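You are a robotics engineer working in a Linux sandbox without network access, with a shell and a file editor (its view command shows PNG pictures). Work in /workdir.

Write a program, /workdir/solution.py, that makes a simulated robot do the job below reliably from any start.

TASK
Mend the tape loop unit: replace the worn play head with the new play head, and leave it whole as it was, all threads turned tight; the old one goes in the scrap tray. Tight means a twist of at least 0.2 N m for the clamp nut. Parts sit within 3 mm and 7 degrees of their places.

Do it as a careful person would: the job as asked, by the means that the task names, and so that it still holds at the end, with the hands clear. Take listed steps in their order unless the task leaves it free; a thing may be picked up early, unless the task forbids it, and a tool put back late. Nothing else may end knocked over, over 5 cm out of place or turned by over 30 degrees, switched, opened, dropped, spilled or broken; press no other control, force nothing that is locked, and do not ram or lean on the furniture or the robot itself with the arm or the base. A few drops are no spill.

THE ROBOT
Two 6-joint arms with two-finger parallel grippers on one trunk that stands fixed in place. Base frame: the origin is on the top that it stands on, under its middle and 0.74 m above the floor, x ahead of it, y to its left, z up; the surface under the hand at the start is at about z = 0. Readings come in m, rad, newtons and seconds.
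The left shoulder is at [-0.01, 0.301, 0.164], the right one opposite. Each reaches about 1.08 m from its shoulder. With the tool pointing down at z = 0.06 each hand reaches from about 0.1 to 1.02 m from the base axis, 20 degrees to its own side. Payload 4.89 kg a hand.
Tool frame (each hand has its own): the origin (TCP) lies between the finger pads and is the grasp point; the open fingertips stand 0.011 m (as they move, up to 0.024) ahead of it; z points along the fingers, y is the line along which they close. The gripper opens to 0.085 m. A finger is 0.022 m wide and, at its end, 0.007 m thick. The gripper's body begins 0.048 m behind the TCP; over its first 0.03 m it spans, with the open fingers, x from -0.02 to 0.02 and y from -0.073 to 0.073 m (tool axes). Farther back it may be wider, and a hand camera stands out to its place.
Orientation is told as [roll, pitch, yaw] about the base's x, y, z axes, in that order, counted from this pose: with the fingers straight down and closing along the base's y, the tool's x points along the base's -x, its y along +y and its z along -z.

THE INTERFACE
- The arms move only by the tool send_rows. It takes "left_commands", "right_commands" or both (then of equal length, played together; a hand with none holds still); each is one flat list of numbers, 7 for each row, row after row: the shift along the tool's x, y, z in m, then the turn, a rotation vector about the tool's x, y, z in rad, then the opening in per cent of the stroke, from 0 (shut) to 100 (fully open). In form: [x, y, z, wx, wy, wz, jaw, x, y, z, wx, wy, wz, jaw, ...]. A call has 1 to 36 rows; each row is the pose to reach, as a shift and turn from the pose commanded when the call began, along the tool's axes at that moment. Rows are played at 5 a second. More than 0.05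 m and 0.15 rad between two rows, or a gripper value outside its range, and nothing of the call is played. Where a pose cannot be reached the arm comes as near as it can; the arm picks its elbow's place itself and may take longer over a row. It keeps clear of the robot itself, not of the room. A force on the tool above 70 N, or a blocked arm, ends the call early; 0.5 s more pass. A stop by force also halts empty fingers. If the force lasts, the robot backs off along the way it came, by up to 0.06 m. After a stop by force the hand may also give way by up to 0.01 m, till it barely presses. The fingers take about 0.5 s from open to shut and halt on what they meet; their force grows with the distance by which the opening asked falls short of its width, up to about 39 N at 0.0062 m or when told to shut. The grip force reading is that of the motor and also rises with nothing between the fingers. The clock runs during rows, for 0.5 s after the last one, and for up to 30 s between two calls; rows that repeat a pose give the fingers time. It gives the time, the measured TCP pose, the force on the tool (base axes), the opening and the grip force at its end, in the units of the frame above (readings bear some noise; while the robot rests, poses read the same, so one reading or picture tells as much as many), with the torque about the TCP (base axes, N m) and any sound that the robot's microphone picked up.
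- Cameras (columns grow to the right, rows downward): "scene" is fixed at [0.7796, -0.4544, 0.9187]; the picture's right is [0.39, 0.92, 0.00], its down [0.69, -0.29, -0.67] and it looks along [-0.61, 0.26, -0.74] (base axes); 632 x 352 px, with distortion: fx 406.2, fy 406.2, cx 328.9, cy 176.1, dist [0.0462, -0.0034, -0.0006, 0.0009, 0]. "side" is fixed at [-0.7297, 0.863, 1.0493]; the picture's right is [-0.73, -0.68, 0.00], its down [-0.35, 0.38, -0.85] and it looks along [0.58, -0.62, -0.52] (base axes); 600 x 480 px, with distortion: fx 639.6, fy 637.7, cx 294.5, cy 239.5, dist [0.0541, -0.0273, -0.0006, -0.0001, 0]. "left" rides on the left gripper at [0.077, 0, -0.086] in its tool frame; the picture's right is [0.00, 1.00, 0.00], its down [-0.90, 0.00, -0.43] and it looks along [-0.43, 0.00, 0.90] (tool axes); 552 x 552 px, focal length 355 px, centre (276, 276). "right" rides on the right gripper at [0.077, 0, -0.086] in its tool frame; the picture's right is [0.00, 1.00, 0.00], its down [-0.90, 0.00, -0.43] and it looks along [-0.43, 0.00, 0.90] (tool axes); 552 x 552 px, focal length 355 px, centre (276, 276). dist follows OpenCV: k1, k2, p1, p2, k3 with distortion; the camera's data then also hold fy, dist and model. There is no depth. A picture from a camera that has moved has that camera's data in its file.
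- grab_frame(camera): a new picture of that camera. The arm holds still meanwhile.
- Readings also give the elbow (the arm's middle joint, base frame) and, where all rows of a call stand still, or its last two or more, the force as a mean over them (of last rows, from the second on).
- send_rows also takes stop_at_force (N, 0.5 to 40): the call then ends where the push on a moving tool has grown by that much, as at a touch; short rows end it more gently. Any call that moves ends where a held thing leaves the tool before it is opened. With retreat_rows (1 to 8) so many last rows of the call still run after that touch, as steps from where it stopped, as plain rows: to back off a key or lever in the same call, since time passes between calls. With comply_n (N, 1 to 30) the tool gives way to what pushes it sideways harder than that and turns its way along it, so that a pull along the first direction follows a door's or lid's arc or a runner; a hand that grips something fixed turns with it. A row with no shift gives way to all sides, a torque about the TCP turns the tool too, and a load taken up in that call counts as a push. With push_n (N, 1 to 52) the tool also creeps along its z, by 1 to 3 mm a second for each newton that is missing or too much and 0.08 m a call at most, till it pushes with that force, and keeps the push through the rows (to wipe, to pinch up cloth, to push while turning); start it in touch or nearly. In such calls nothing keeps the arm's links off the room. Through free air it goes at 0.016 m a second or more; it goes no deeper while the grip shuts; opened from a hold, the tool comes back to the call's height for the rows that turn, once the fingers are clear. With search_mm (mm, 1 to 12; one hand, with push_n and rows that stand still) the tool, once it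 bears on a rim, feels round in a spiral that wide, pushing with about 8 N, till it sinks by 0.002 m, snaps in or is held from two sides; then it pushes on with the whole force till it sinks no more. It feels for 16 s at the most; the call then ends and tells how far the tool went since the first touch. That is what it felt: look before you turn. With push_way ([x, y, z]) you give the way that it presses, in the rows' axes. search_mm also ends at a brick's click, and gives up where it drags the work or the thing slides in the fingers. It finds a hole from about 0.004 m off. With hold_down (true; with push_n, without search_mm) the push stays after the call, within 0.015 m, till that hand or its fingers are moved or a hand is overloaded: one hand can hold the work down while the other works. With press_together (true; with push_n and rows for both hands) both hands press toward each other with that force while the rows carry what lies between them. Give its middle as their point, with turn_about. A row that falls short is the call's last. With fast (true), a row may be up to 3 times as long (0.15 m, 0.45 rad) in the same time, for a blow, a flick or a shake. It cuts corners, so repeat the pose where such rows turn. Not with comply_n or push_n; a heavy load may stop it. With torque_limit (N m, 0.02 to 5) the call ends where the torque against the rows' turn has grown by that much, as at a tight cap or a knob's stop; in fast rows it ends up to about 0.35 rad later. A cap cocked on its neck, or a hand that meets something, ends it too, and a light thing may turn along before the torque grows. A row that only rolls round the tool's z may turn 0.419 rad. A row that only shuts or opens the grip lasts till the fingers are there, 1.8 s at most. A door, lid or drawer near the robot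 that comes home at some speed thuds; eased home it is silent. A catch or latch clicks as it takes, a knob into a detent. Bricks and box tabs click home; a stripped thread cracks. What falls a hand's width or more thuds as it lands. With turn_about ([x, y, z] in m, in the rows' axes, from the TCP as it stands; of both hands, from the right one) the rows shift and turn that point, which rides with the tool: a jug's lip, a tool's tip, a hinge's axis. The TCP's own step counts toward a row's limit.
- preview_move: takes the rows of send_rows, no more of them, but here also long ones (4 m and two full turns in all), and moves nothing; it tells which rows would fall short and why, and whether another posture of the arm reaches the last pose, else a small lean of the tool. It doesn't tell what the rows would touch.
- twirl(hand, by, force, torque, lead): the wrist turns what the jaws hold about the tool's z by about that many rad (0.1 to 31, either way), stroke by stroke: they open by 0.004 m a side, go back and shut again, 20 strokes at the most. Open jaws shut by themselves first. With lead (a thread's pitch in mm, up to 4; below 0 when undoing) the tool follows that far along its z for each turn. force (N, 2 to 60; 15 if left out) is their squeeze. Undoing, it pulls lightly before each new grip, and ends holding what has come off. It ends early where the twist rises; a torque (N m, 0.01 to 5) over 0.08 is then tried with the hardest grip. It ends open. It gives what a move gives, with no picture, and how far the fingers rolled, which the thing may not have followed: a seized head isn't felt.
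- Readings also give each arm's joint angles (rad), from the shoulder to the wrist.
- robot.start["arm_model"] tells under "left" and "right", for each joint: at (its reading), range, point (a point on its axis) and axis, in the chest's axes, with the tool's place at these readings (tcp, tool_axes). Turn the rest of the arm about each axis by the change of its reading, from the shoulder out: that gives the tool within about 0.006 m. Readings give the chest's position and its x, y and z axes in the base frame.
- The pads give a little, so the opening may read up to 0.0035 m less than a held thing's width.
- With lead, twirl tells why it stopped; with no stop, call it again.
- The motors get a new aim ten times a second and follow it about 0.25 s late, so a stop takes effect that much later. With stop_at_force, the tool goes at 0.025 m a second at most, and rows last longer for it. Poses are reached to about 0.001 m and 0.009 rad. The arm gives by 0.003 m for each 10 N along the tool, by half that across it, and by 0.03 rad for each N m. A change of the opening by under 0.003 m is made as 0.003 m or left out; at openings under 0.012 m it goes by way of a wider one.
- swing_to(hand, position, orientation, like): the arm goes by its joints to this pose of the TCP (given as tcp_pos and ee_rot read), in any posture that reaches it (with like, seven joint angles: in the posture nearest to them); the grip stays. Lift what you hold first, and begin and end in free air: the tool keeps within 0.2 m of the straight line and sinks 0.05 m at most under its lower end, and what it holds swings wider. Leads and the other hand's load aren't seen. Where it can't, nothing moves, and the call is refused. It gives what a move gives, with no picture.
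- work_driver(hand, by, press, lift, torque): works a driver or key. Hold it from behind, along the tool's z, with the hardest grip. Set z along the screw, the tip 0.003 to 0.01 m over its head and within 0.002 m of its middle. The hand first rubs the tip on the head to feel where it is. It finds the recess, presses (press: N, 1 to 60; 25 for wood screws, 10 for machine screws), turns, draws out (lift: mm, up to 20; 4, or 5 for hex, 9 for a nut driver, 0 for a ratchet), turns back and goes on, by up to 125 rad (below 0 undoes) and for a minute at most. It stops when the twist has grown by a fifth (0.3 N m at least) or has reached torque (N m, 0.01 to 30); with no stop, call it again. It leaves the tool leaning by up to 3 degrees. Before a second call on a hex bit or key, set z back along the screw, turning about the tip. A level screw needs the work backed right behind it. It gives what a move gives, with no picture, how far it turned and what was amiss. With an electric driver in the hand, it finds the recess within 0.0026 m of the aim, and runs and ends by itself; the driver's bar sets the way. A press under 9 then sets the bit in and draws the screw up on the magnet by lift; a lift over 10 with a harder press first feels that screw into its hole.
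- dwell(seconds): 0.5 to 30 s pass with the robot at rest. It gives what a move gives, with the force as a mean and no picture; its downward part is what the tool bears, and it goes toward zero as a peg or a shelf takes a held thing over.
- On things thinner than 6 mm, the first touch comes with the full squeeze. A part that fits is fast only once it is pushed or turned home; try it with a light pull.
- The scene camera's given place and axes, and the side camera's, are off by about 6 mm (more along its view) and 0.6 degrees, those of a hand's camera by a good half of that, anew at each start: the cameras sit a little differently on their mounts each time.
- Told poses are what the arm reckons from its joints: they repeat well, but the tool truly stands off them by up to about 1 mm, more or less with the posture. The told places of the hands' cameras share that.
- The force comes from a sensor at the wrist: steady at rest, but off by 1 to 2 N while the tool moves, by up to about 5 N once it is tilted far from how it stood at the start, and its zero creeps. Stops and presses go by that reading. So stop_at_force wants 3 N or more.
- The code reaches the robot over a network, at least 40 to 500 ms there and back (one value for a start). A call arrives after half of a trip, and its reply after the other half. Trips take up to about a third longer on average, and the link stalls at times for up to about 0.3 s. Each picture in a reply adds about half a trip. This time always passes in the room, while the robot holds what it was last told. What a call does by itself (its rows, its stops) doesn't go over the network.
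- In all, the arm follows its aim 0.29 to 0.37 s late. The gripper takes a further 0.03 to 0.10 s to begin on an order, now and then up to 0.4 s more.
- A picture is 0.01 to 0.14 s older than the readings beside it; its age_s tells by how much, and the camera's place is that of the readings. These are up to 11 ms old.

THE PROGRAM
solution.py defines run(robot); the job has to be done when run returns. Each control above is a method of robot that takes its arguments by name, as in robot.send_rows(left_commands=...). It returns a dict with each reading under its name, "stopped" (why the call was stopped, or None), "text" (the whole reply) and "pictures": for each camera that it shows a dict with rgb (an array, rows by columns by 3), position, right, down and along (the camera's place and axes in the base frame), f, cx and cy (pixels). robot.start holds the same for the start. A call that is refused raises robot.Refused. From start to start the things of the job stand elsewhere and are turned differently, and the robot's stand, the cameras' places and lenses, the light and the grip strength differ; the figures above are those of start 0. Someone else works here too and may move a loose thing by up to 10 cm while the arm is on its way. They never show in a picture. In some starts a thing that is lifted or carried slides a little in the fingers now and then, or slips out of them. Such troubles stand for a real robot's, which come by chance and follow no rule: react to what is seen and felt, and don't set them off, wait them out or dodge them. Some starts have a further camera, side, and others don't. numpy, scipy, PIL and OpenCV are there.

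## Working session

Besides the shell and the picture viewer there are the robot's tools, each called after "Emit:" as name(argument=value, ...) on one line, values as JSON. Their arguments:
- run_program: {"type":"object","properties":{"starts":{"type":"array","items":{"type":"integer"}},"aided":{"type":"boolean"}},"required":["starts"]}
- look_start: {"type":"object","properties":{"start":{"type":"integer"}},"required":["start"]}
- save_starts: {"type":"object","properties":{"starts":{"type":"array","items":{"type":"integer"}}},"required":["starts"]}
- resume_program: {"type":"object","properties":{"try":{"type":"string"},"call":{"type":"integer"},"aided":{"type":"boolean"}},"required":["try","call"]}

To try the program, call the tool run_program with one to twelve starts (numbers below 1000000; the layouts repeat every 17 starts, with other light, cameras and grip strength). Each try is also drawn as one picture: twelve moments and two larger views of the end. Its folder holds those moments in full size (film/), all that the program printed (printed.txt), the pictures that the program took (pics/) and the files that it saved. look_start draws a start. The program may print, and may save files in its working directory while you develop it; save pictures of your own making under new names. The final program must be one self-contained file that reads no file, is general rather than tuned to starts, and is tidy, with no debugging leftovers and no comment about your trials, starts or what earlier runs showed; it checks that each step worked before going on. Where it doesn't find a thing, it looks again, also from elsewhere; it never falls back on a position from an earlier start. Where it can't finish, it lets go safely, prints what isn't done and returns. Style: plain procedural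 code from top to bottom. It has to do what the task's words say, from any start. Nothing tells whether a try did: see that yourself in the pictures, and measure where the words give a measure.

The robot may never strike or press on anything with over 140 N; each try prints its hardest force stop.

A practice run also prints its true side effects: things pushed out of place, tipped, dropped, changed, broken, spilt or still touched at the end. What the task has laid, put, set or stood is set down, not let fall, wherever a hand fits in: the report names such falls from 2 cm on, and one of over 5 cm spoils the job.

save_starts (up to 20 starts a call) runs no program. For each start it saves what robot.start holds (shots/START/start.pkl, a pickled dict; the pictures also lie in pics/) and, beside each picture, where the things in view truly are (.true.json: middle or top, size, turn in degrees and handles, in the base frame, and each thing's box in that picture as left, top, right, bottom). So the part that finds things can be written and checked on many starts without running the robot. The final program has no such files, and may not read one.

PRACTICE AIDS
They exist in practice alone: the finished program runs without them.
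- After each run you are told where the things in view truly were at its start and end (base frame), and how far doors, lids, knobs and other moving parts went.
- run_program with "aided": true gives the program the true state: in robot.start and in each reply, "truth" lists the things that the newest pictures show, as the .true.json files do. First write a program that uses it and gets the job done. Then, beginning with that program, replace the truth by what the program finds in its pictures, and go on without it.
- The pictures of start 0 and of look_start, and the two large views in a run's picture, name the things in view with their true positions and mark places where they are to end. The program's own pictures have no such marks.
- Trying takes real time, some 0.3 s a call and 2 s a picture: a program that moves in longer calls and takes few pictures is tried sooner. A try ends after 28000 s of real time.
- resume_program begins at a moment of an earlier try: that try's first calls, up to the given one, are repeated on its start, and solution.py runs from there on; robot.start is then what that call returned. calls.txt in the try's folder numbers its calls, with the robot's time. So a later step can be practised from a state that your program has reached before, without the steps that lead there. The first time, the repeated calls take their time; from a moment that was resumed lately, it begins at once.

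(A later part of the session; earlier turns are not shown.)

Emit:
run_program(starts=[2,3,8,11], aided=true)

```text
start 2: the program ran to its end; ended at 50 s after 61 calls; force stops 0; side effects: none; picture: runs/008_start2/film.png
truly, at the start (base frame, m): tape loop unit middle [0.177, 0.099, 0.066], turned -92.0 degrees; new play head middle [0.196, 0.325, 0.027], turned -113.0 degrees; head cover middle [0.165, 0.099, 0.105], turned -92.0 degrees; echo scrap top [0.158, -0.247, 0.004], turned -104.0 degrees; echo leaflet middle [0.44, -0.031, 0.133], turned -77.0 degrees; purple mini plug middle [0.499, 0.557, 0.014], turned -90.0 degrees; red mini plug middle [0.499, 0.589, 0.014], turned -90.0 degrees; green mini plug middle [0.499, 0.621, 0.014], turned -90.0 degrees; orange mini plug middle [0.499, 0.653, 0.014], turned -90.0 degrees; purple mini lead middle [0.345, 0.557, 0.011]; red mini lead middle [0.345, 0.589, 0.011]; green mini lead middle [0.345, 0.621, 0.011]; left lead board middle [0.345, 0.605, 0.004], turned -90.0 degrees; orange mini lead middle [0.345, 0.653, 0.011]
truly, at the end (base frame, m): tape loop unit middle [0.177, 0.099, 0.066], turned -92.0 degrees; new play head middle [0.196, 0.325, 0.027], turned -113.0 degrees; head cover middle [0.165, 0.099, 0.105], turned -92.0 degrees; echo scrap top [0.158, -0.247, 0.004], turned -104.0 degrees; spare head pad middle [0.178, 0.342, 0.006], turned -79.0 degrees; purple mini lead middle [0.345, 0.557, 0.011]; purple mini plug middle [0.192, 0.557, 0.014], turned 90.0 degrees; red mini lead middle [0.345, 0.589, 0.011]; echo leaflet middle [0.44, -0.031, 0.133], turned -77.0 degrees; purple mini plug middle [0.499, 0.557, 0.014], turned -90.0 degrees; left lead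 board middle [0.345, 0.605, 0.004], turned -90.0 degrees; red mini plug middle [0.192, 0.589, 0.014], turned 90.0 degrees; green mini lead middle [0.345, 0.621, 0.011]; red mini plug middle [0.499, 0.589, 0.014], turned -90.0 degrees
 0.0851 0.0 t 6.4 
l mv [359.3, 340.5, 399.3] err [-0.7, 0.5, -0.7] [7, -5, -1] F [0.1, -0.1, -0.2] T [0.01, 0.04, 0.02] w 0.0851 0.0 t 8.0 
l mv [259.5, 30.2, 399.4] err [-0.5, 0.2, -0.6] [5, 0, -2] F [0.4, -0.4, -0.2] T [0.06, 0.06, 0.01] w 0.0851 0.1 t 10.9 
l mv [270.5, -220.0, 359.2] err [0.5, 0.0, -0.8] [4, 2, -2] F [0.1, -0.3, -0.2] T [0.04, 0.03, 0.0] w 0.0851 0.1 t 13.6 
tray 0 every row is in reach
tray -45 every row is in reach
tray -90 every row is in reach
tray -135 every row is in reach
l mv [163.2, 52.7, 226.3] err [-0.1, 0.3, -0.7] [1, -3, 6] F [-0.9, -0.2, 0.2] T [0.04, -0.11, 0.01] w 0.0851 0.0 t 18.1 
l mv [148.6, 99.6, 226.6] err [0.2, 0.0, -0.4] [0, 1, 2] F [0.0, -0.7, -0.1] T [0.09, 0.01, 0.0] w 0.0851 0.0 t 21.8 
l mv [167.0, 145.4, 226.4] err [0.4, -0.2, -0.6] [1, 0, 5] F [0.2, -0.3, 0.0] T [0.04, 0.02, 0.01] w 0.0851 0.0 t 25.5 
l mv [181.4, 98.8, 227.0] err [-0.2, 0.3, 0.0] [4, 0, 1] F [-0.2, 0.1, 0.1] T [-0.01, -0.01, -0.01] w 0.0851 0.0 t 29.2 
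l mv [165.0, 99.4, 244.1] err [0.0, 0.4, -0.9] [0, -2, 4] F [-0.2, 0.0, 0.0] T [0.01, -0.02, 0.0] w 0.0851 0.0 t 32.9 
nut -1 [False, True, True, True, True, True, True]
nut 1 [True, True, True, True, True, True, True]
l mv [329.9, 280.4, 299.3] err [-0.1, 0.4, -0.7] [-4, 3, 4] F [-0.2, 0.1, -0.3] T [-0.04, -0.02, 0.0] w 0.0851 0.0 t 38.7 
l mv [212.8, 320.2, 178.5] err [-0.5, 0.6, -0.1] [1, -2, -3] F [0.8, 0.0, -0.2] T [0.01, 0.12, 0.02] w 0.0851 0.1 t 40.5 
l mv [257.1, 343.8, 144.2] err [-0.2, 0.5, 0.3] [2, 3, -2] F [-1.0, 0.0, -0.5] T [-0.04, -0.05, 0.04] w 0.0851 0.0 t 42.7 
l mv [219.5, 265.3, 143.8] err [0.3, -0.1, -0.1] [7, -3, -1] F [2.5, 0.4, -0.1] T [-0.06, 0.25, 0.24] w 0.0851 0.1 t 46.3 
PREVIEW [0.21405227 0.34980063 0.166625  ] left hand would fall short: row 2 (row 2: the arm would meet the robot's body; short by 0.004 m and 0.052 rad; no clear posture reaches the last pose from here; it does with the tool turned by [0.157, 0.209, 0.0] rad about the base axes)
   skipped hd3
l mv [330.0, 299.8, 300.3] err [0.0, -0.2, 0.3] [2, 3, 4] F [-0.3, -0.7, -0.3] T [0.09, -0.06, 0.0] w 0.0851 0.1 t 49.8 
PREVIEW [0.18750703 0.29552416 0.166625  ] left hand would fall short: row 2 (row 2: the arm would meet the robot's body; short by 0.026 m and 0.157 rad; no clear posture reaches the last pose from here; it does with the tool turned by [0.227, 0.122, 0.0] rad about the base axes)
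   skipped hd4
    TRUE new play head [0.196, 0.325, 0.027] [0.018, 0.022, 0.03] -113.0 0 [0.012, 0.042]

start 3: the program ran to its end; ended at 57 s after 63 calls; force stops 0; side effects: none; picture: runs/008_start3/film.png
truly, at the start (base frame, m): tape loop unit middle [0.157, 0.052, 0.066], turned -88.0 degrees; new play head middle [0.236, 0.359, 0.009], turned 158.0 degrees; head cover middle [0.145, 0.052, 0.105], turned -88.0 degrees; echo scrap top [0.217, -0.296, 0.004], turned -84.0 degrees; echo leaflet middle [0.466, -0.059, 0.133], turned -84.0 degrees
truly, at the end (base frame, m): tape loop unit middle [0.157, 0.052, 0.066], turned -88.0 degrees; new play head middle [0.236, 0.359, 0.009], turned 158.0 degrees; head cover middle [0.145, 0.052, 0.105], turned -88.0 degrees; echo scrap top [0.217, -0.296, 0.004], turned -84.0 degrees; spare head pad middle [0.214, 0.298, 0.006], turned -114.0 degrees; purple mini lead middle [0.395, 0.507, 0.011]; purple mini plug middle [0.242, 0.507, 0.014], turned 90.0 degrees; red mini lead middle [0.395, 0.539, 0.011]; red mini plug middle [0.242, 0.539, 0.014], turned 90.0 degrees; left lead board middle [0.395, 0.555, 0.004], turned -90.0 degrees; green mini lead middle [0.395, 0.571, 0.011]; green mini plug middle [0.242, 0.571, 0.014], turned 90.0 degrees; purple mini plug middle [0.548, 0.507, 0.014], turned -90.0 degrees; orange mini lead middle [0.395, 0.603, 0.011]; orange mini plug middle [0.242, 0.603, 0.014], turned 90.0 degrees; red mini plug middle [0.548, 0.539, 0.014], turned -90.0 degrees
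5, -2, 0] F [-0.1, -0.1, 0.2] T [0.02, -0.01, 0.01] w 0.0853 0.1 t 2.0 
r mv [0.1, -236.3, 599.9] err [0.1, -1.3, -0.1] [2, -1, 4] F [-0.2, -0.2, 0.2] T [0.04, -0.01, 0.0] w 0.0853 0.0 t 6.5 
l mv [359.9, 339.9, 400.8] err [-0.1, -0.1, 0.8] [3, 1, 1] F [0.4, 0.3, 0.8] T [-0.02, 0.08, 0.01] w 0.0853 0.1 t 7.9 
l mv [259.3, 29.9, 400.6] err [-0.7, -0.1, 0.6] [5, -2, -1] F [0.1, -0.1, -0.4] T [0.02, 0.02, -0.01] w 0.0853 0.0 t 11.0 
l mv [269.6, -220.8, 359.6] err [-0.4, -0.8, -0.4] [5, 0, -1] F [0.1, -0.1, -0.4] T [0.0, 0.02, 0.01] w 0.0853 0.1 t 13.6 
tray 0 every row is in reach
tray -45 every row is in reach
tray -90 every row is in reach
tray -135 every row is in reach
l mv [146.6, 5.0, 226.7] err [0.0, -0.4, -0.3] [-1, 2, 1] F [0.5, -0.3, -0.1] T [0.06, 0.07, 0.01] w 0.0853 0.1 t 18.3 
l mv [128.3, 51.0, 227.0] err [-0.1, -0.4, 0.0] [2, 1, 2] F [-0.2, 0.0, -0.2] T [-0.01, -0.03, 0.01] w 0.0853 0.2 t 22.2 
l mv [143.2, 98.6, 227.0] err [-0.1, 0.0, 0.0] [-1, 4, -4] F [-0.1, -0.5, -0.2] T [0.07, -0.02, 0.01] w 0.0853 0.1 t 26.0 
l mv [161.5, 52.4, 227.2] err [-0.1, -0.2, 0.2] [2, 3, 1] F [-0.1, 0.2, -0.6] T [-0.04, -0.01, -0.01] w 0.0853 0.0 t 29.8 
l mv [145.2, 51.6, 245.0] err [0.2, -0.4, 0.0] [2, 2, 5] F [-0.1, 0.2, -0.1] T [-0.01, -0.01, 0.0] w 0.0853 0.0 t 33.7 
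nut -1 [True, True, True, True, True, True, True]
nut 1 [True, True, True, True, True, True, True]
l mv [329.9, 280.1, 300.6] err [-0.1, 0.1, 0.6] [-3, 6, 3] F [0.0, 0.0, 0.1] T [-0.02, 0.0, -0.02] w 0.0853 0.0 t 40.0 
l mv [253.0, 353.6, 161.2] err [-0.3, -0.0, 0.6] [-3, -2, 4] F [-0.7, 0.4, 1.0] T [-0.06, -0.11, 0.07] w 0.0853 0.0 t 41.8 
l mv [289.1, 393.5, 126.5] err [-0.9, 0.2, 0.6] [-5, 3, 1] F [-0.7, 0.5, 1.8] T [0.06, -0.17, 0.15] w 0.0853 0.0 t 44.7 
l mv [258.8, 299.3, 126.5] err [-0.4, -0.1, 0.6] [1, 5, 2] F [0.2, 0.7, 1.2] T [-0.19, 0.06, 0.05] w 0.0853 0.1 t 48.8 
l mv [253.5, 383.9, 149.2] err [-0.6, 0.1, 0.6] [-3, 2, -3] F [0.0, -0.7, -0.2] T [0.1, -0.02, -0.02] w 0.0853 0.0 t 52.0 
l mv [329.5, 300.0, 300.6] err [-0.5, 0.0, 0.6] [3, 3, 0] F [-0.4, -0.4, -0.2] T [0.05, -0.07, -0.03] w 0.0853 0.1 t 56.8 
PREVIEW [0.23586408 0.3283253  0.148625  ] left hand would fall short: row 2 (row 2: the arm would meet the robot's body; short by 0.011 m and 0.105 rad; no clear posture reaches the last pose from here; it does with the tool turned by [0.0, 0.262, 0.0] rad about the base axes)
   skipped hd4
    TRUE new play head [0.236, 0.359, 0.009] [0.018, 0.022, 0.03] 158.0 90 [0.0, 0.018]

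start 8: the program ran to its end; ended at 55 s after 61 calls; force stops 0; side effects: none; picture: runs/008_start8/film.png
truly, at the start (base frame, m): tape loop unit middle [0.164, 0.074, 0.066], turned -92.0 degrees; new play head middle [0.212, 0.44, 0.015], turned -89.0 degrees; head cover middle [0.152, 0.075, 0.105], turned -92.0 degrees; echo scrap top [0.242, -0.183, 0.004], turned -97.0 degrees; echo leaflet middle [0.469, 0.064, 0.133], turned -74.0 degrees; purple mini plug middle [0.549, 0.607, 0.014], turned -90.0 degrees; spare head pad middle [0.23, 0.39, 0.006], turned -90.0 degrees; purple mini lead middle [0.395, 0.607, 0.011]; red mini plug middle [0.549, 0.639, 0.014], turned -90.0 degrees; red mini lead middle [0.395, 0.639, 0.011]; green mini plug middle [0.549, 0.671, 0.014], turned -90.0 degrees; left lead board middle [0.395, 0.655, 0.004], turned -90.0 degrees
truly, at the end (base frame, m): tape loop unit middle [0.164, 0.074, 0.066], turned -92.0 degrees; new play head middle [0.212, 0.44, 0.015], turned -89.0 degrees; head cover middle [0.152, 0.075, 0.105], turned -92.0 degrees; echo scrap top [0.242, -0.183, 0.004], turned -97.0 degrees; spare head pad middle [0.23, 0.39, 0.006], turned -90.0 degrees; echo leaflet middle [0.469, 0.064, 0.133], turned -74.0 degrees; purple mini lead middle [0.395, 0.607, 0.011]; purple mini plug middle [0.242, 0.607, 0.014], turned 90.0 degrees
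 0.02, -0.01] w 0.0851 0.0 t 7.7 
l mv [359.4, 339.9, 400.5] err [-0.6, -0.1, 0.5] [1, -4, 0] F [-0.1, 0.2, -0.2] T [-0.02, 0.01, -0.01] w 0.0851 0.0 t 9.3 
l mv [260.1, 29.9, 399.5] err [0.1, -0.1, -0.5] [5, 3, -3] F [-0.2, -0.3, -0.4] T [0.04, -0.02, -0.01] w 0.0851 0.1 t 12.5 
l mv [270.1, -220.4, 359.4] err [0.1, -0.4, -0.6] [4, 0, -2] F [-0.4, 0.2, 0.2] T [-0.03, -0.05, 0.0] w 0.0851 0.1 t 15.2 
tray 0 every row is in reach
tray -45 every row is in reach
tray -90 every row is in reach
tray -135 every row is in reach
l mv [150.7, 27.8, 227.1] err [0.4, -0.6, 0.1] [-1, -2, 4] F [0.1, 0.2, 0.0] T [-0.03, 0.0, 0.0] w 0.0851 0.2 t 19.9 
l mv [135.6, 75.0, 227.4] err [0.2, -0.6, 0.4] [0, -1, 0] F [-0.2, 0.3, 0.3] T [-0.04, -0.05, 0.0] w 0.0851 0.0 t 23.7 
l mv [154.1, 121.8, 226.7] err [0.5, 0.2, -0.3] [0, 0, 2] F [0.1, -0.2, 0.1] T [0.03, 0.01, 0.01] w 0.0851 0.1 t 27.7 
l mv [169.1, 74.6, 227.1] err [0.5, 0.1, 0.1] [3, 0, -1] F [0.2, 0.6, -0.2] T [-0.1, 0.04, 0.0] w 0.0851 0.1 t 31.6 
l mv [152.2, 74.2, 245.3] err [0.2, -0.8, 0.3] [2, 2, 5] F [0.1, 0.1, 0.1] T [-0.01, 0.04, 0.0] w 0.0851 0.1 t 35.6 
nut -1 [False, True, True, True, True, True, True]
nut 1 [True, True, True, True, True, True, True]
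l mv [330.1, 280.4, 300.1] err [0.1, 0.4, 0.1] [-4, 1, 3] F [0.0, 0.0, -0.5] T [0.02, 0.0, 0.0] w 0.0851 0.2 t 42.4 
l mv [229.1, 442.4, 167.1] err [-0.9, 0.0, 0.5] [-2, -2, 2] F [0.2, 0.4, 0.2] T [-0.04, -0.01, 0.0] w 0.0851 0.0 t 44.7 
l mv [244.8, 495.0, 132.2] err [-0.1, 0.1, 0.3] [-3, 0, 0] F [1.1, 1.7, 0.5] T [-0.16, 0.03, -0.03] w 0.0851 0.1 t 47.6 
l mv [257.6, 395.6, 132.0] err [-0.4, 0.1, 0.1] [0, 0, 3] F [-0.8, -0.9, 0.2] T [0.1, -0.09, -0.14] w 0.0851 0.0 t 51.6 
PREVIEW [0.21804536 0.4700734  0.154625  ] left hand would fall short: row 2 (row 2: the arm would meet the robot's body; short by 0.026 m and 0.349 rad; no clear posture reaches the last pose from here; it does with the tool turned by [0.052, 0.262, 0.0] rad about the base axes)
   skipped hd3
l mv [330.3, 299.8, 300.6] err [0.3, -0.2, 0.6] [-2, -2, 0] F [-0.4, 0.4, -0.4] T [-0.08, -0.04, -0.01] w 0.0851 0.0 t 55.0 
PREVIEW [0.22561896 0.41251401 0.154625  ] left hand would fall short: row 3 (row 3: the arm would meet the robot's body; short by 0.044 m and 0.436 rad; no clear posture reaches the last pose from here; it does with the tool turned by [0.087, 0.244, 0.0] rad about the base axes)
   skipped hd4
    TRUE new play head [0.212, 0.44, 0.015] [0.018, 0.022, 0.03] -89.0 0 [0.0, 0.03]

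start 11: the program ran to its end; ended at 62 s after 65 calls; force stops 0; side effects: none; picture: runs/008_start11/film.png
truly, at the start (base frame, m): tape loop unit middle [0.198, 0.034, 0.066], turned -89.0 degrees; new play head middle [0.29, 0.335, 0.011], turned 82.0 degrees; head cover middle [0.186, 0.033, 0.105], turned -89.0 degrees; echo scrap top [0.243, -0.311, 0.004], turned -115.0 degrees; echo leaflet middle [0.493, -0.051, 0.133], turned -107.0 degrees; red kids t-shirt middle [0.452, -0.518, 0.044], its own corners (two of the hem, then the upper outer ends) [[0.446, -0.458, 0.01], [0.46, -0.519, 0.006], [0.349, -0.561, 0.005], [0.534, -0.471, 0.005]], the middle of its top edge [0.422, -0.563, 0.009], 16% lying open; scrap tray middle [0.243, -0.311, 0.011], turned -115.0 degrees; purple mini plug middle [0.549, 0.507, 0.014], turned -90.0 degrees
truly, at the end (base frame, m): tape loop unit middle [0.198, 0.034, 0.066], turned -89.0 degrees; new play head middle [0.29, 0.335, 0.011], turned 82.0 degrees; head cover middle [0.186, 0.033, 0.105], turned -89.0 degrees; echo scrap top [0.243, -0.311, 0.004], turned -115.0 degrees; spare head pad middle [0.229, 0.337, 0.006], turned -96.0 degrees; purple mini plug middle [0.242, 0.507, 0.014], turned 90.0 degrees; purple mini lead middle [0.395, 0.507, 0.011]; red mini plug middle [0.242, 0.539, 0.014], turned 90.0 degrees; red mini lead middle [0.395, 0.539, 0.011]; green mini plug middle [0.242, 0.571, 0.014], turned 90.0 degrees; left lead board middle [0.395, 0.555, 0.004], turned -90.0 degrees; green mini lead middle [0.395, 0.571, 0.011]; orange mini plug middle [0.242, 0.603, 0.014], turned 90.0 degrees; orange mini lead middle [0.395, 0.603, 0.011]; purple mini plug middle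 [0.549, 0.507, 0.014], turned -90.0 degrees; red mini plug middle [0.549, 0.539, 0.014], turned -90.0 degrees
l mv [419.6, 399.7, 420.1] err [-0.4, -0.3, 0.1] [-5, -4, 0] F [-0.1, 0.2, 0.4] T [-0.01, -0.02, 0.0] w 0.0851 0.0 t 2.4 
r mv [-0.4, -235.3, 600.3] err [-0.4, -0.3, 0.3] [0, -2, -1] F [-0.6, -0.3, -0.3] T [0.02, -0.09, 0.01] w 0.0851 0.1 t 7.4 
l mv [359.4, 340.2, 400.4] err [-0.6, 0.2, 0.4] [5, -3, 1] F [0.1, 1.4, 0.4] T [-0.16, 0.03, 0.05] w 0.0851 0.2 t 8.9 
l mv [260.1, 30.1, 399.6] err [0.1, 0.1, -0.4] [-2, 2, -2] F [-0.3, 0.5, 0.0] T [-0.07, -0.01, -0.01] w 0.0851 0.0 t 12.1 
l mv [269.7, -220.0, 360.0] err [-0.3, 0.0, 0.0] [4, 2, -2] F [-0.5, 0.9, -0.3] T [-0.12, -0.04, 0.0] w 0.0851 0.0 t 14.8 
tray 0 every row is in reach
tray -45 every row is in reach
tray -90 every row is in reach
tray -135 every row is in reach
l mv [187.2, -13.6, 227.2] err [0.4, -0.0, 0.2] [0, 0, 2] F [-0.4, -0.4, 0.2] T [0.06, -0.06, 0.0] w 0.0851 0.0 t 19.5 
l mv [169.5, 32.2, 227.7] err [0.1, -0.5, 0.7] [-4, 1, 2] F [-0.1, 0.0, -0.8] T [0.02, -0.02, 0.0] w 0.0851 0.0 t 23.4 
l mv [184.9, 79.3, 227.1] err [-0.3, -0.3, 0.1] [-2, 4, 4] F [-0.6, 0.2, -0.8] T [-0.01, -0.09, 0.0] w 0.0851 0.1 t 27.2 
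l mv [202.7, 33.4, 227.0] err [0.1, 0.1, 0.0] [-2, 4, -3] F [-0.2, 0.2, -0.3] T [-0.04, -0.04, -0.01] w 0.0851 0.2 t 31.0 
l mv [185.5, 32.9, 245.3] err [-0.5, -0.1, 0.3] [-2, 0, 3] F [-0.3, 0.3, -0.2] T [-0.05, -0.03, -0.01] w 0.0851 0.1 t 34.9 
nut -1 [False, True, True, True, True, True, True]
nut 1 [True, True, True, True, True, True, True]
l mv [330.0, 279.8, 299.6] err [0.0, -0.2, -0.4] [-6, 1, 2] F [-0.1, 0.2, -0.8] T [-0.04, -0.02, -0.01] w 0.0851 0.0 t 41.2 
l mv [306.5, 329.6, 161.9] err [-0.8, -0.0, -0.7] [-3, 2, 1] F [-0.2, 0.3, 0.1] T [0.0, -0.02, 0.04] w 0.0851 0.0 t 43.0 
l mv [344.0, 368.1, 127.8] err [-0.7, -0.1, -0.1] [-1, 4, -1] F [-1.1, 0.9, 1.1] T [-0.01, -0.2, 0.16] w 0.0851 0.1 t 45.9 
l mv [312.6, 275.4, 127.7] err [-0.6, 0.0, -0.2] [1, -1, -4] F [1.0, 1.1, -1.2] T [0.04, 0.13, 0.18] w 0.0851 0.1 t 49.9 
l mv [307.7, 359.7, 150.7] err [-0.4, -0.1, 0.1] [0, 0, -4] F [-0.2, 0.0, -0.2] T [-0.01, -0.04, -0.01] w 0.0851 0.0 t 53.2 
l mv [329.6, 299.8, 299.9] err [-0.4, -0.2, -0.1] [2, -2, 0] F [-0.6, 0.2, -0.7] T [-0.01, -0.08, -0.01] w 0.0851 0.0 t 57.8 
l mv [288.4, 304.1, 150.1] err [-0.8, -0.2, -0.5] [-2, 5, 1] F [-0.6, -0.1, -0.2] T [0.0, -0.1, 0.0] w 0.0851 0.0 t 61.3 
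    TRUE new play head [0.29, 0.335, 0.011] [0.018, 0.022, 0.03] 82.0 90 [-0.001, 0.023]
```

```bash
cd /workdir/runs; ls; for d in 008* 009* 010* 011*; do echo == $d; grep -v "^l mv\|^r mv" $d/printed.txt | cut -c1-200; tail -1 $d/calls.txt; stat -c %y $d/film.png; done
```

```text
002_start0
003_start0
004_start0
005_start0
006_start0
007_start0
008_start11
008_start2
008_start3
008_start8
== 008_start11
tray 0 every row is in reach
tray -45 every row is in reach
tray -90 every row is in reach
tray -135 every row is in reach
nut -1 [False, True, True, True, True, True, True]
nut 1 [True, True, True, True, True, True, True]
    TRUE new play head [0.29, 0.335, 0.011] [0.018, 0.022, 0.03] 82.0 90 [-0.001, 0.023]
65 61.5 s grab_frame
1970-01-01 00:00:00.000000000 +0000
== 008_start2
tray 0 every row is in reach
tray -45 every row is in reach
tray -90 every row is in reach
tray -135 every row is in reach
nut -1 [False, True, True, True, True, True, True]
nut 1 [True, True, True, True, True, True, True]
PREVIEW [0.21405227 0.34980063 0.166625  ] left hand would fall short: row 2 (row 2: the arm would meet the robot's body; short by 0.004 m and 0.052 rad; no clear posture reaches the last pose from he
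   skipped hd3
PREVIEW [0.18750703 0.29552416 0.166625  ] left hand would fall short: row 2 (row 2: the arm would meet the robot's body; short by 0.026 m and 0.157 rad; no clear posture reaches the last pose from he
   skipped hd4
    TRUE new play head [0.196, 0.325, 0.027] [0.018, 0.022, 0.03] -113.0 0 [0.012, 0.042]
61 50.0 s preview_move
1970-01-01 00:00:00.000000000 +0000
== 008_start3
tray 0 every row is in reach
tray -45 every row is in reach
tray -90 every row is in reach
tray -135 every row is in reach
nut -1 [True, True, True, True, True, True, True]
nut 1 [True, True, True, True, True, True, True]
PREVIEW [0.23586408 0.3283253  0.148625  ] left hand would fall short: row 2 (row 2: the arm would meet the robot's body; short by 0.011 m and 0.105 rad; no clear posture reaches the last pose from he
   skipped hd4
    TRUE new play head [0.236, 0.359, 0.009] [0.018, 0.022, 0.03] 158.0 90 [0.0, 0.018]
63 57.0 s preview_move
1970-01-01 00:00:00.000000000 +0000
== 008_start8
tray 0 every row is in reach
tray -45 every row is in reach
tray -90 every row is in reach
tray -135 every row is in reach
nut -1 [False, True, True, True, True, True, True]
nut 1 [True, True, True, True, True, True, True]
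PREVIEW [0.21804536 0.4700734  0.154625  ] left hand would fall short: row 2 (row 2: the arm would meet the robot's body; short by 0.026 m and 0.349 rad; no clear posture reaches the last pose from he
   skipped hd3
PREVIEW [0.22561896 0.41251401 0.154625  ] left hand would fall short: row 3 (row 3: the arm would meet the robot's body; short by 0.044 m and 0.436 rad; no clear posture reaches the last pose from he
   skipped hd4
    TRUE new play head [0.212, 0.44, 0.015] [0.018, 0.022, 0.03] -89.0 0 [0.0, 0.03]
61 55.3 s preview_move
1970-01-01 00:00:00.000000000 +0000
== 009*
== 010*
== 011*grep: 009*/printed.txt: No such file or directory
tail: cannot open '009*/calls.txt' for reading: No such file or directory
stat: cannot statx '009*/film.png': No such file or directory
grep: 010*/printed.txt: No such file or directory
tail: cannot open '010*/calls.txt' for reading: No such file or directory
stat: cannot statx '010*/film.png': No such file or directory
grep: 011*/printed.txt: No such file or directory
tail: cannot open '011*/calls.txt' for reading: No such file or directory
stat: cannot statx '011*/film.png': No such file or directory
```

```bash
cd /workdir; ls; ls dev runs; cat dev/base.py
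```

```text
dev
pics
runs
shots
solution.py
start0
dev:
base.py
e1.py
e2.py
e3.py
e4.py
e5.py
e6.py
e7.py
mont.py

runs:
002_start0
003_start0
004_start0
005_start0
006_start0
007_start0
008_start11
008_start2
008_start3
008_start8
import numpy as np, cv2, pickle, time
from scipy.spatial.transform import Rotation as Rot
R0=np.diag([-1.,1,-1])
S={}
class Trouble(Exception): pass
def rpy(r,p,y): return Rot.from_euler('xyz',[r,p,y]).as_matrix()@R0
def att(yaw,lean=0.): return rpy(0,lean,yaw)
def pose(h,r=None):
    r=r or S['last']
    return np.array(r[h+'_tcp_pos'],float), rpy(*r[h+'_ee_rot'])
def init(robot):
    S['robot']=robot; S['last']=robot.start
    S['jaw']={h:(min(100,100*robot.start[h+'_grip_width']/0.085) if robot.start[h+'_grasp_force']<5 else 0) for h in ('left','right')}
    S['cmd']={h:pose(h) for h in ('left','right')}
STD=('tcp_pos','ee_rot','force','ft_torque','grip_width','grasp_force','joint angles','elbow','mean force')
def show(h,tag,r):
    pe,Re=pose(h,r); pc,Rc=S['cmd'][h]
    extra=[l for l in r['text'].split('\n') if not l.startswith(tuple(a+'_'+b for a in ('left','right') for b in STD)+('time','chest','left joints','right joints'))]
    print(h[0],tag,np.round(pe*1000,1).tolist(),'err',np.round((pe-pc)*1000,1).tolist(),np.round(Rot.from_matrix(Re@Rc.T).as_rotvec()*1000).astype(int).tolist(),'F',r[h+'_force'],'T',r[h+'_ft_torque'],'w',r[h+'_grip_width'],r[h+'_grasp_force'],'t',r['time'],extra or '')
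def path(h,poses,step,rstep):
    out=[]; p0,Rc=S['cmd'][h]
    for p,R in poses:
        p=p0 if p is None else np.array(p,float); R=Rc if R is None else R
        w=Rot.from_matrix(Rc.T@R).as_rotvec()
        n=max(1,int(np.ceil(max(np.linalg.norm(p-p0)/step,np.linalg.norm(w)/rstep)-1e-6)))
        out+=[(p0+(p-p0)*i/n,Rc@Rot.from_rotvec(w*i/n).as_matrix()) for i in range(1,n+1)]
        p0,Rc=p,R
    return out
def rows(h,pts):
    p0,Rc=S['cmd'][h]
    return {h+'_commands':[float(x) for p,R in pts for x in (*(Rc.T@(p-p0)),*Rot.from_matrix(Rc.T@R).as_rotvec(),S['jaw'][h])]}
def prev(h,*poses):
    r=S['robot'].preview_move(**rows(h,path(h,poses,0.3,1.0)))
    return r['text']
def ok(h,*poses): return 'every row' in prev(h,*poses)
def move(h,p=None,R=None,jaw=None,step=0.045,rstep=0.14,hold=0,via=(),check=True,**kw):
    robot=S['robot']
    if jaw is not None: S['jaw'][h]=jaw
    poses=list(via)+[(p,R)]
    pts=path(h,poses,step,rstep); 
    if check and len(pts)>1:
        t=prev(h,*poses)
        if 'every row' not in t: print('PREVIEW',p,t); raise Trouble(t)
    pts+=pts[-1:]*hold
    while pts:
        Rc=S['cmd'][h][1]; m=0
        while m<min(36,len(pts)) and Rot.from_matrix(Rc.T@pts[m][1]).magnitude()<2.9: m+=1
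        r=S['last']=robot.send_rows(**rows(h,pts[:m]),**kw)
        S['cmd'][h]=pts[m-1]; pts=pts[m:]
        short=any('out of reach' in k for k in r)
        if r['stopped'] or short: break
    show(h,'mv',r)
    if r['stopped'] or short or 'push_n' in kw or 'comply_n' in kw: S['cmd'][h]=pose(h)
    elif check:
        pm,Rm=pose(h); pc,Rc=S['cmd'][h]
        if np.linalg.norm(r[h+'_force'])<3 and (np.linalg.norm(pm-pc)>0.002 or Rot.from_matrix(Rm@Rc.T).magnitude()>0.015): S['cmd'][h]=pose(h); print('  resync')
    if short: raise Trouble('short')
    return r
def rel(h,dz=0,d=(0,0,0),**kw): return move(h,S['cmd'][h][0]+np.array(d)+[0,0,dz],**kw)
def roll(h,ang,dz=0,jaw=None,rate=0.41,pre=0,**kw):
    if jaw is not None: S['jaw'][h]=jaw
    n=int(np.ceil(abs(ang)/rate)); rr=[0,0,0,0,0,0,S['jaw'][h]]*pre
    for i in range(1,n+1): rr+=[0,0,dz*i/n,0,0,ang*i/n,S['jaw'][h]]
    r=S['last']=S['robot'].send_rows(**{h+'_commands':[float(x) for x in rr]},**kw)
    p,R=S['cmd'][h]; S['cmd'][h]=(p+R@[0,0,dz],R@Rot.from_rotvec([0,0,ang]).as_matrix())
    show(h,'roll %.2f'%ang,r)
    if r['stopped'] or any('out of reach' in k for k in r): S['cmd'][h]=pose(h)
    return r
def room(h): return S['last'][h+" joints allow a turn about the tool's z of"]
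def twirl(h,**kw):
    r=S['last']=S['robot'].twirl(hand=h,**kw); show(h,'twirl %s'%kw,r)
    S['cmd'][h]=pose(h); return r
CAM_P=np.array([0.077,0,-0.086]); CAM_A=np.array([-0.4307,0,0.9025])
def shot(h,name=None):
    r=S['robot'].grab_frame(camera=h)
    S['shot']=r
    pic=r['pictures'][h]
    if name:
        cv2.imwrite(name+'.png',pic['rgb'][:,:,::-1])
        pickle.dump(dict(r,last={k:v for k,v in S['last'].items() if k!='pictures'}),open(name+'.pkl','wb'))
    return pic
def campose(target,dist,R): return np.array(target)-dist*(R@CAM_A)-R@CAM_P
def look(h,target,dist,R,name=None):
    move(h,campose(target,dist,R),R)
    return shot(h,name)
def truth(name,r=None):
    for t in (r or S['robot'].start)['truth']:
        if t['name']==name: return t
def tr(*names):
    for t in S['shot'].get('truth',[]):
        if any(n in t['name'] for n in names): print('    TRUE',t['name'],t.get('centre'),t.get('size'),t.get('yaw'),t.get('tilt'),t.get('foot_top_z'))
def setdown(h,P,R,name,jaw=60):
    p=S['cmd'][h][0]
    move(h,np.array(P)+[0,0,0.008],R,via=[([P[0],P[1],p[2]],R)])
    r=move(h,np.array(P)+[0,0,-0.006],R,stop_at_force=4,step=0.002)
    shot(h,name+'_down')
    move(h,jaw=jaw,hold=2)
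    rel(h,0.05); shot(h,name+'_left')
    move(h,[P[0],P[1],0.2],R)
def park_right():
    p=S['cmd']['right'][0]
    move('right',[0.0,-0.235,0.6],att(1.2),via=[([p[0],p[1],0.5],att(0)),([0.3,-0.25,0.6],att(0.3))])
```

```bash
cd /workdir; cat dev/e6.py; cat dev/e7.py; cat dev/mont.py; ls runs/008_start2 runs/007_start0
```

```text
def undo(h,name):
    total=0; lift=0
    for i in range(12):
        a,b=room(h); print('room',a,b)
        if a>0.3: roll(h,a-0.1,jaw=42,pre=1 if i else 0)
        a,b=room(h); ang=max(b+0.1,-5.2)
        move(h,jaw=0,hold=0)
        roll(h,ang,dz=ang/6.283*0.001); total+=ang
        shot(h,f'{name}_{i}'); tr('nut'); print('turns',total/6.283)
        if total<-4.5*6.283:
            p=S['cmd'][h][0]
            r=rel(h,0.003,hold=1)
            if r[h+'_force'][2]>-3: print('free'); return
            move(h,p)
    raise Trouble('nut')
def run(robot):
    init(robot)
    h='left'
    park_right(); print(S['last']['right_joint angles'],S['last']['right_elbow'])
    C=truth('head cover'); c=np.array(C['centre']); yaw=np.radians(C['yaw']+90)
    R=att(yaw-np.pi/2); Rz=att(0)
    move(h,[0.28,0,0.40],Rz,via=[([*S['cmd'][h][0][:2],0.42],None)]); shot(h,'over0')
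    T=np.array(truth('echo scrap')['top'])
    for y in (0,-45,-90,-135,45): print('tray',y,prev(h,(T+[0,0,0.25],att(np.radians(y))),(T+[0,0,0.03],att(np.radians(y)))))
    move(h,c+[0,0,0.06],R,via=[(c+[0,0,0.15],R)])
    move(h,c+[0,0,0.022],R,step=0.015)
    move(h,jaw=0)
    for dz in (0.002,0.002,0.002,0.002): rel(h,dz)
    rel(h,0.075,step=0.015)
    move(h,[0.28,0.2,0.21],R)
    setdown(h,[0.47,0.33,0.055],Rz,'cover',100)
    u=np.array([np.sin(yaw),-np.cos(yaw),0])
    for k in (0,1):
        n=c+u*0.078*(2*k-1); n[2]=0.143
        move(h,n+[0,0,0.05],R,jaw=45); move(h,n,R,step=0.015)
        undo(h,f'nut{k}')
        rel(h,0.04,step=0.01); shot(h,f'nut{k}_up')
        roll(h,-Rot.from_matrix(R.T@S['cmd'][h][1]).as_rotvec()[2] if False else room(h)[0]-2.9)
        move(h,[0.28,0.2,0.2],R)
        setdown(h,[0.36+0.05*k,0.22,0.026],Rz,f'n{k}',50)
    c[2]=0.113
    look(h,c,0.18,att(yaw),'bar_b')
    move(h,c+[0,0,0.07],R,jaw=50); shot(h,'bar_a')
    move(h,[c[0],c[1],0.1085+0.0245],R,step=0.015)
    move(h,jaw=0); shot(h,'bar_c')
    for dz in (0.003,0.003,0.01,0.04):
        r=rel(h,dz,step=0.01)
        if r[h+'_force'][2]<-8: raise Trouble('bar')
    shot(h,'bar_d'); tr('bar','shield')
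    move(h,[0.25,0.1,0.2],R)
    setdown(h,[0.31,0.13,0.025],R,'bar',45); tr('bar')
    look(h,c,0.18,att(yaw),'sh_a')
    look(h,c,0.18,att(yaw,-0.5),'sh_b')
    move(h,c+[0,0,0.07],R,jaw=60); shot(h,'sh_c')
    move(h,[c[0],c[1],0.097+0.023],R,step=0.015)
    move(h,jaw=0); shot(h,'sh_d')
    for dz in (0.003,0.003,0.01,0.06):
        r=rel(h,dz,step=0.01)
        if r[h+'_force'][2]<-15: raise Trouble('shield')
    shot(h,'sh_e'); tr('shield','head')
    move(h,[0.28,0.2,0.2],R)
    setdown(h,[0.53,0.24,0.024],Rz,'sh'); tr('shield')
    move(h,[0.22,0,0.2],Rz,jaw=100,via=[([0.3,0.2,0.2],Rz)])
    c[2]=0.09
    look(h,c,0.16,att(yaw),'hd_a'); tr('head')
    look(h,c,0.17,att(yaw,-0.6),'hd_b')
    look(h,c,0.18,att(yaw,0.44),'hd_c')
    look(h,c+[0,-0.03,0],0.16,R,'hd_d')
    move(h,None,R)
def trylook(h,t,d,R,name,via=()):
    try:
        move(h,campose(t,d,R),R,via=via); shot(h,name)
    except Trouble: print('   skipped',name)
def run(robot):
    init(robot)
    h='left'
    move(h,[0.42,0.40,0.42],att(0),via=[([*S['cmd'][h][0][:2],0.43],None)]); shot(h,'oc')
    park_right()
    move(h,[0.36,0.34,0.40],att(0,0.2)); shot(h,'ob')
    n=np.array(truth('new play head')['centre'])
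    move(h,[0.26,0.03,0.40],att(0)); shot(h,'oa')
    move(h,[0.27,-0.22,0.36],att(0)); shot(h,'od')
    C=truth('head cover'); c=np.array(C['centre']); yaw=np.radians(C['yaw']+90)
    T=np.array(truth('echo scrap')['top'])
    for y in (0,-45,-90,-135): print('tray',y,prev(h,(T+[0,0,0.25],att(np.radians(y))),(T+[0,0,0.03],att(np.radians(y))))[:130])
    u=np.array([np.sin(yaw),-np.cos(yaw),0])
    for i,(y,t,d) in enumerate([(np.pi/2,0.03,0.25),(0,0,0.25),(-np.pi/2,-0.03,0.25),(-np.pi,0,0.25)]):
        trylook(h,c+u*t+[0,0,-0.02],d,att(yaw+y*0.999,0.1),f'cal{i}')
    move(h,c+[0,0,0.14],att(yaw-np.pi/2))
    for k in (-1,1):
        p=c+u*0.078*k; p[2]=0.143
        print('nut',k,[ok(h,(p+[0,0,0.1],att(yaw-np.pi/2)),(p,att(yaw-np.pi/2)),(p,att(yaw-np.pi/2+a))) for a in (-2.4,-1.57,-0.8,0,0.8,1.57,2.4)])
    a=np.arctan2(n[1]-0.42,n[0]-0.06)
    move(h,[0.33,0.28,0.3],att(a*0.5))
    for i,(y,l,d) in enumerate([(0,0.35,0.26),(0.9,0.7,0.24),(-0.9,0.7,0.24),(-1.9,0.0,0.25),(1.9,0,0.25)]):
        if i==4: move(h,[0.33,0.3,0.3],att(0))
        trylook(h,n,d,att(max(a,-0.3)+y if y<=0 else a+y,l),f'hd{i}')
    tr('new')
import sys
from PIL import Image
# usage: mont.py out cols size rot files...
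out,cols,size,rot=sys.argv[1],int(sys.argv[2]),int(sys.argv[3]),int(sys.argv[4]); fs=sys.argv[5:]
rows=(len(fs)+cols-1)//cols
W=Image.new('RGB',(cols*size,rows*size))
for i,f in enumerate(fs):
    crop=None
    if ':' in f: f,c=f.split(':'); crop=tuple(int(x) for x in c.split(','))
    im=Image.open(f).convert('RGB')
    if crop: im=im.crop(crop)
    im=im.rotate(rot); s=size/max(im.size)
    W.paste(im.resize((int(im.size[0]*s),int(im.size[1]*s)),Image.LANCZOS),((i%cols)*size,(i//cols)*size))
W.save(out)
runs/007_start0:
bar_a.pkl
bar_a.png
bar_b.pkl
bar_b.png
bar_c.pkl
bar_c.png
bar_d.pkl
bar_d.png
bar_down.pkl
bar_down.png
bar_left.pkl
bar_left.png
calls.txt
cover_down.pkl
cover_down.png
cover_left.pkl
cover_left.png
film
film.png
hd_a.pkl
hd_a.png
hd_b.pkl
hd_b.png
hd_c.pkl
hd_c.png
hd_d.pkl
hd_d.png
n0_down.pkl
n0_down.png
n0_left.pkl
n0_left.png
n1_down.pkl
n1_down.png
n1_left.pkl
n1_left.png
nut0_0.pkl
nut0_0.png
nut0_1.pkl
nut0_1.png
nut0_2.pkl
nut0_2.png
nut0_3.pkl
nut0_3.png
nut0_4.pkl
nut0_4.png
nut0_5.pkl
nut0_5.png
nut0_6.pkl
nut0_6.png
nut0_7.pkl
nut0_7.png
nut0_up.pkl
nut0_up.png
nut1_0.pkl
nut1_0.png
nut1_1.pkl
nut1_1.png
nut1_2.pkl
nut1_2.png
nut1_3.pkl
nut1_3.png
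nut1_4.pkl
nut1_4.png
nut1_5.pkl
nut1_5.png
nut1_6.pkl
nut1_6.png
nut1_7.pkl
nut1_7.png
nut1_up.pkl
nut1_up.png
over0.pkl
over0.png
pics
printed.txt
sh_a.pkl
sh_a.png
sh_b.pkl
sh_b.png
sh_c.pkl
sh_c.png
sh_d.pkl
sh_d.png
sh_down.pkl
sh_down.png
sh_e.pkl
sh_e.png
sh_left.pkl
sh_left.png
solution.py

runs/008_start2:
cal0.pkl
cal0.png
cal1.pkl
cal1.png
cal2.pkl
cal2.png
cal3.pkl
cal3.png
calls.txt
film
film.png
hd0.pkl
hd0.png
hd1.pkl
hd1.png
hd2.pkl
hd2.png
oa.pkl
oa.png
ob.pkl
ob.png
oc.pkl
oc.png
od.pkl
od.png
pics
printed.txt
solution.py
```

```bash
cd /workdir; mkdir -p tmp; for s in 2 3; do python dev/mont.py tmp/m$s.png 4 480 180 runs/008_start$s/{oa,ob,oc,od,cal0,cal1,cal2,cal3,hd0,hd1,hd2}.png; done; ls runs/008_start8 runs/008_start11 runs/008_start3 | tr '\n' ' '
```

```text
runs/008_start11: cal0.pkl cal0.png cal1.pkl cal1.png cal2.pkl cal2.png cal3.pkl cal3.png calls.txt film film.png hd0.pkl hd0.png hd1.pkl hd1.png hd2.pkl hd2.png hd3.pkl hd3.png hd4.pkl hd4.png oa.pkl oa.png ob.pkl ob.png oc.pkl oc.png od.pkl od.png pics printed.txt solution.py  runs/008_start3: cal0.pkl cal0.png cal1.pkl cal1.png cal2.pkl cal2.png cal3.pkl cal3.png calls.txt film film.png hd0.pkl hd0.png hd1.pkl hd1.png hd2.pkl hd2.png hd3.pkl hd3.png oa.pkl oa.png ob.pkl ob.png oc.pkl oc.png od.pkl od.png pics printed.txt solution.py  runs/008_start8: cal0.pkl cal0.png cal1.pkl cal1.png cal2.pkl cal2.png cal3.pkl cal3.png calls.txt film film.png hd0.pkl hd0.png hd1.pkl hd1.png hd2.pkl hd2.png oa.pkl oa.png ob.pkl ob.png oc.pkl oc.png od.pkl od.png pics printed.txt solution.py 
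```

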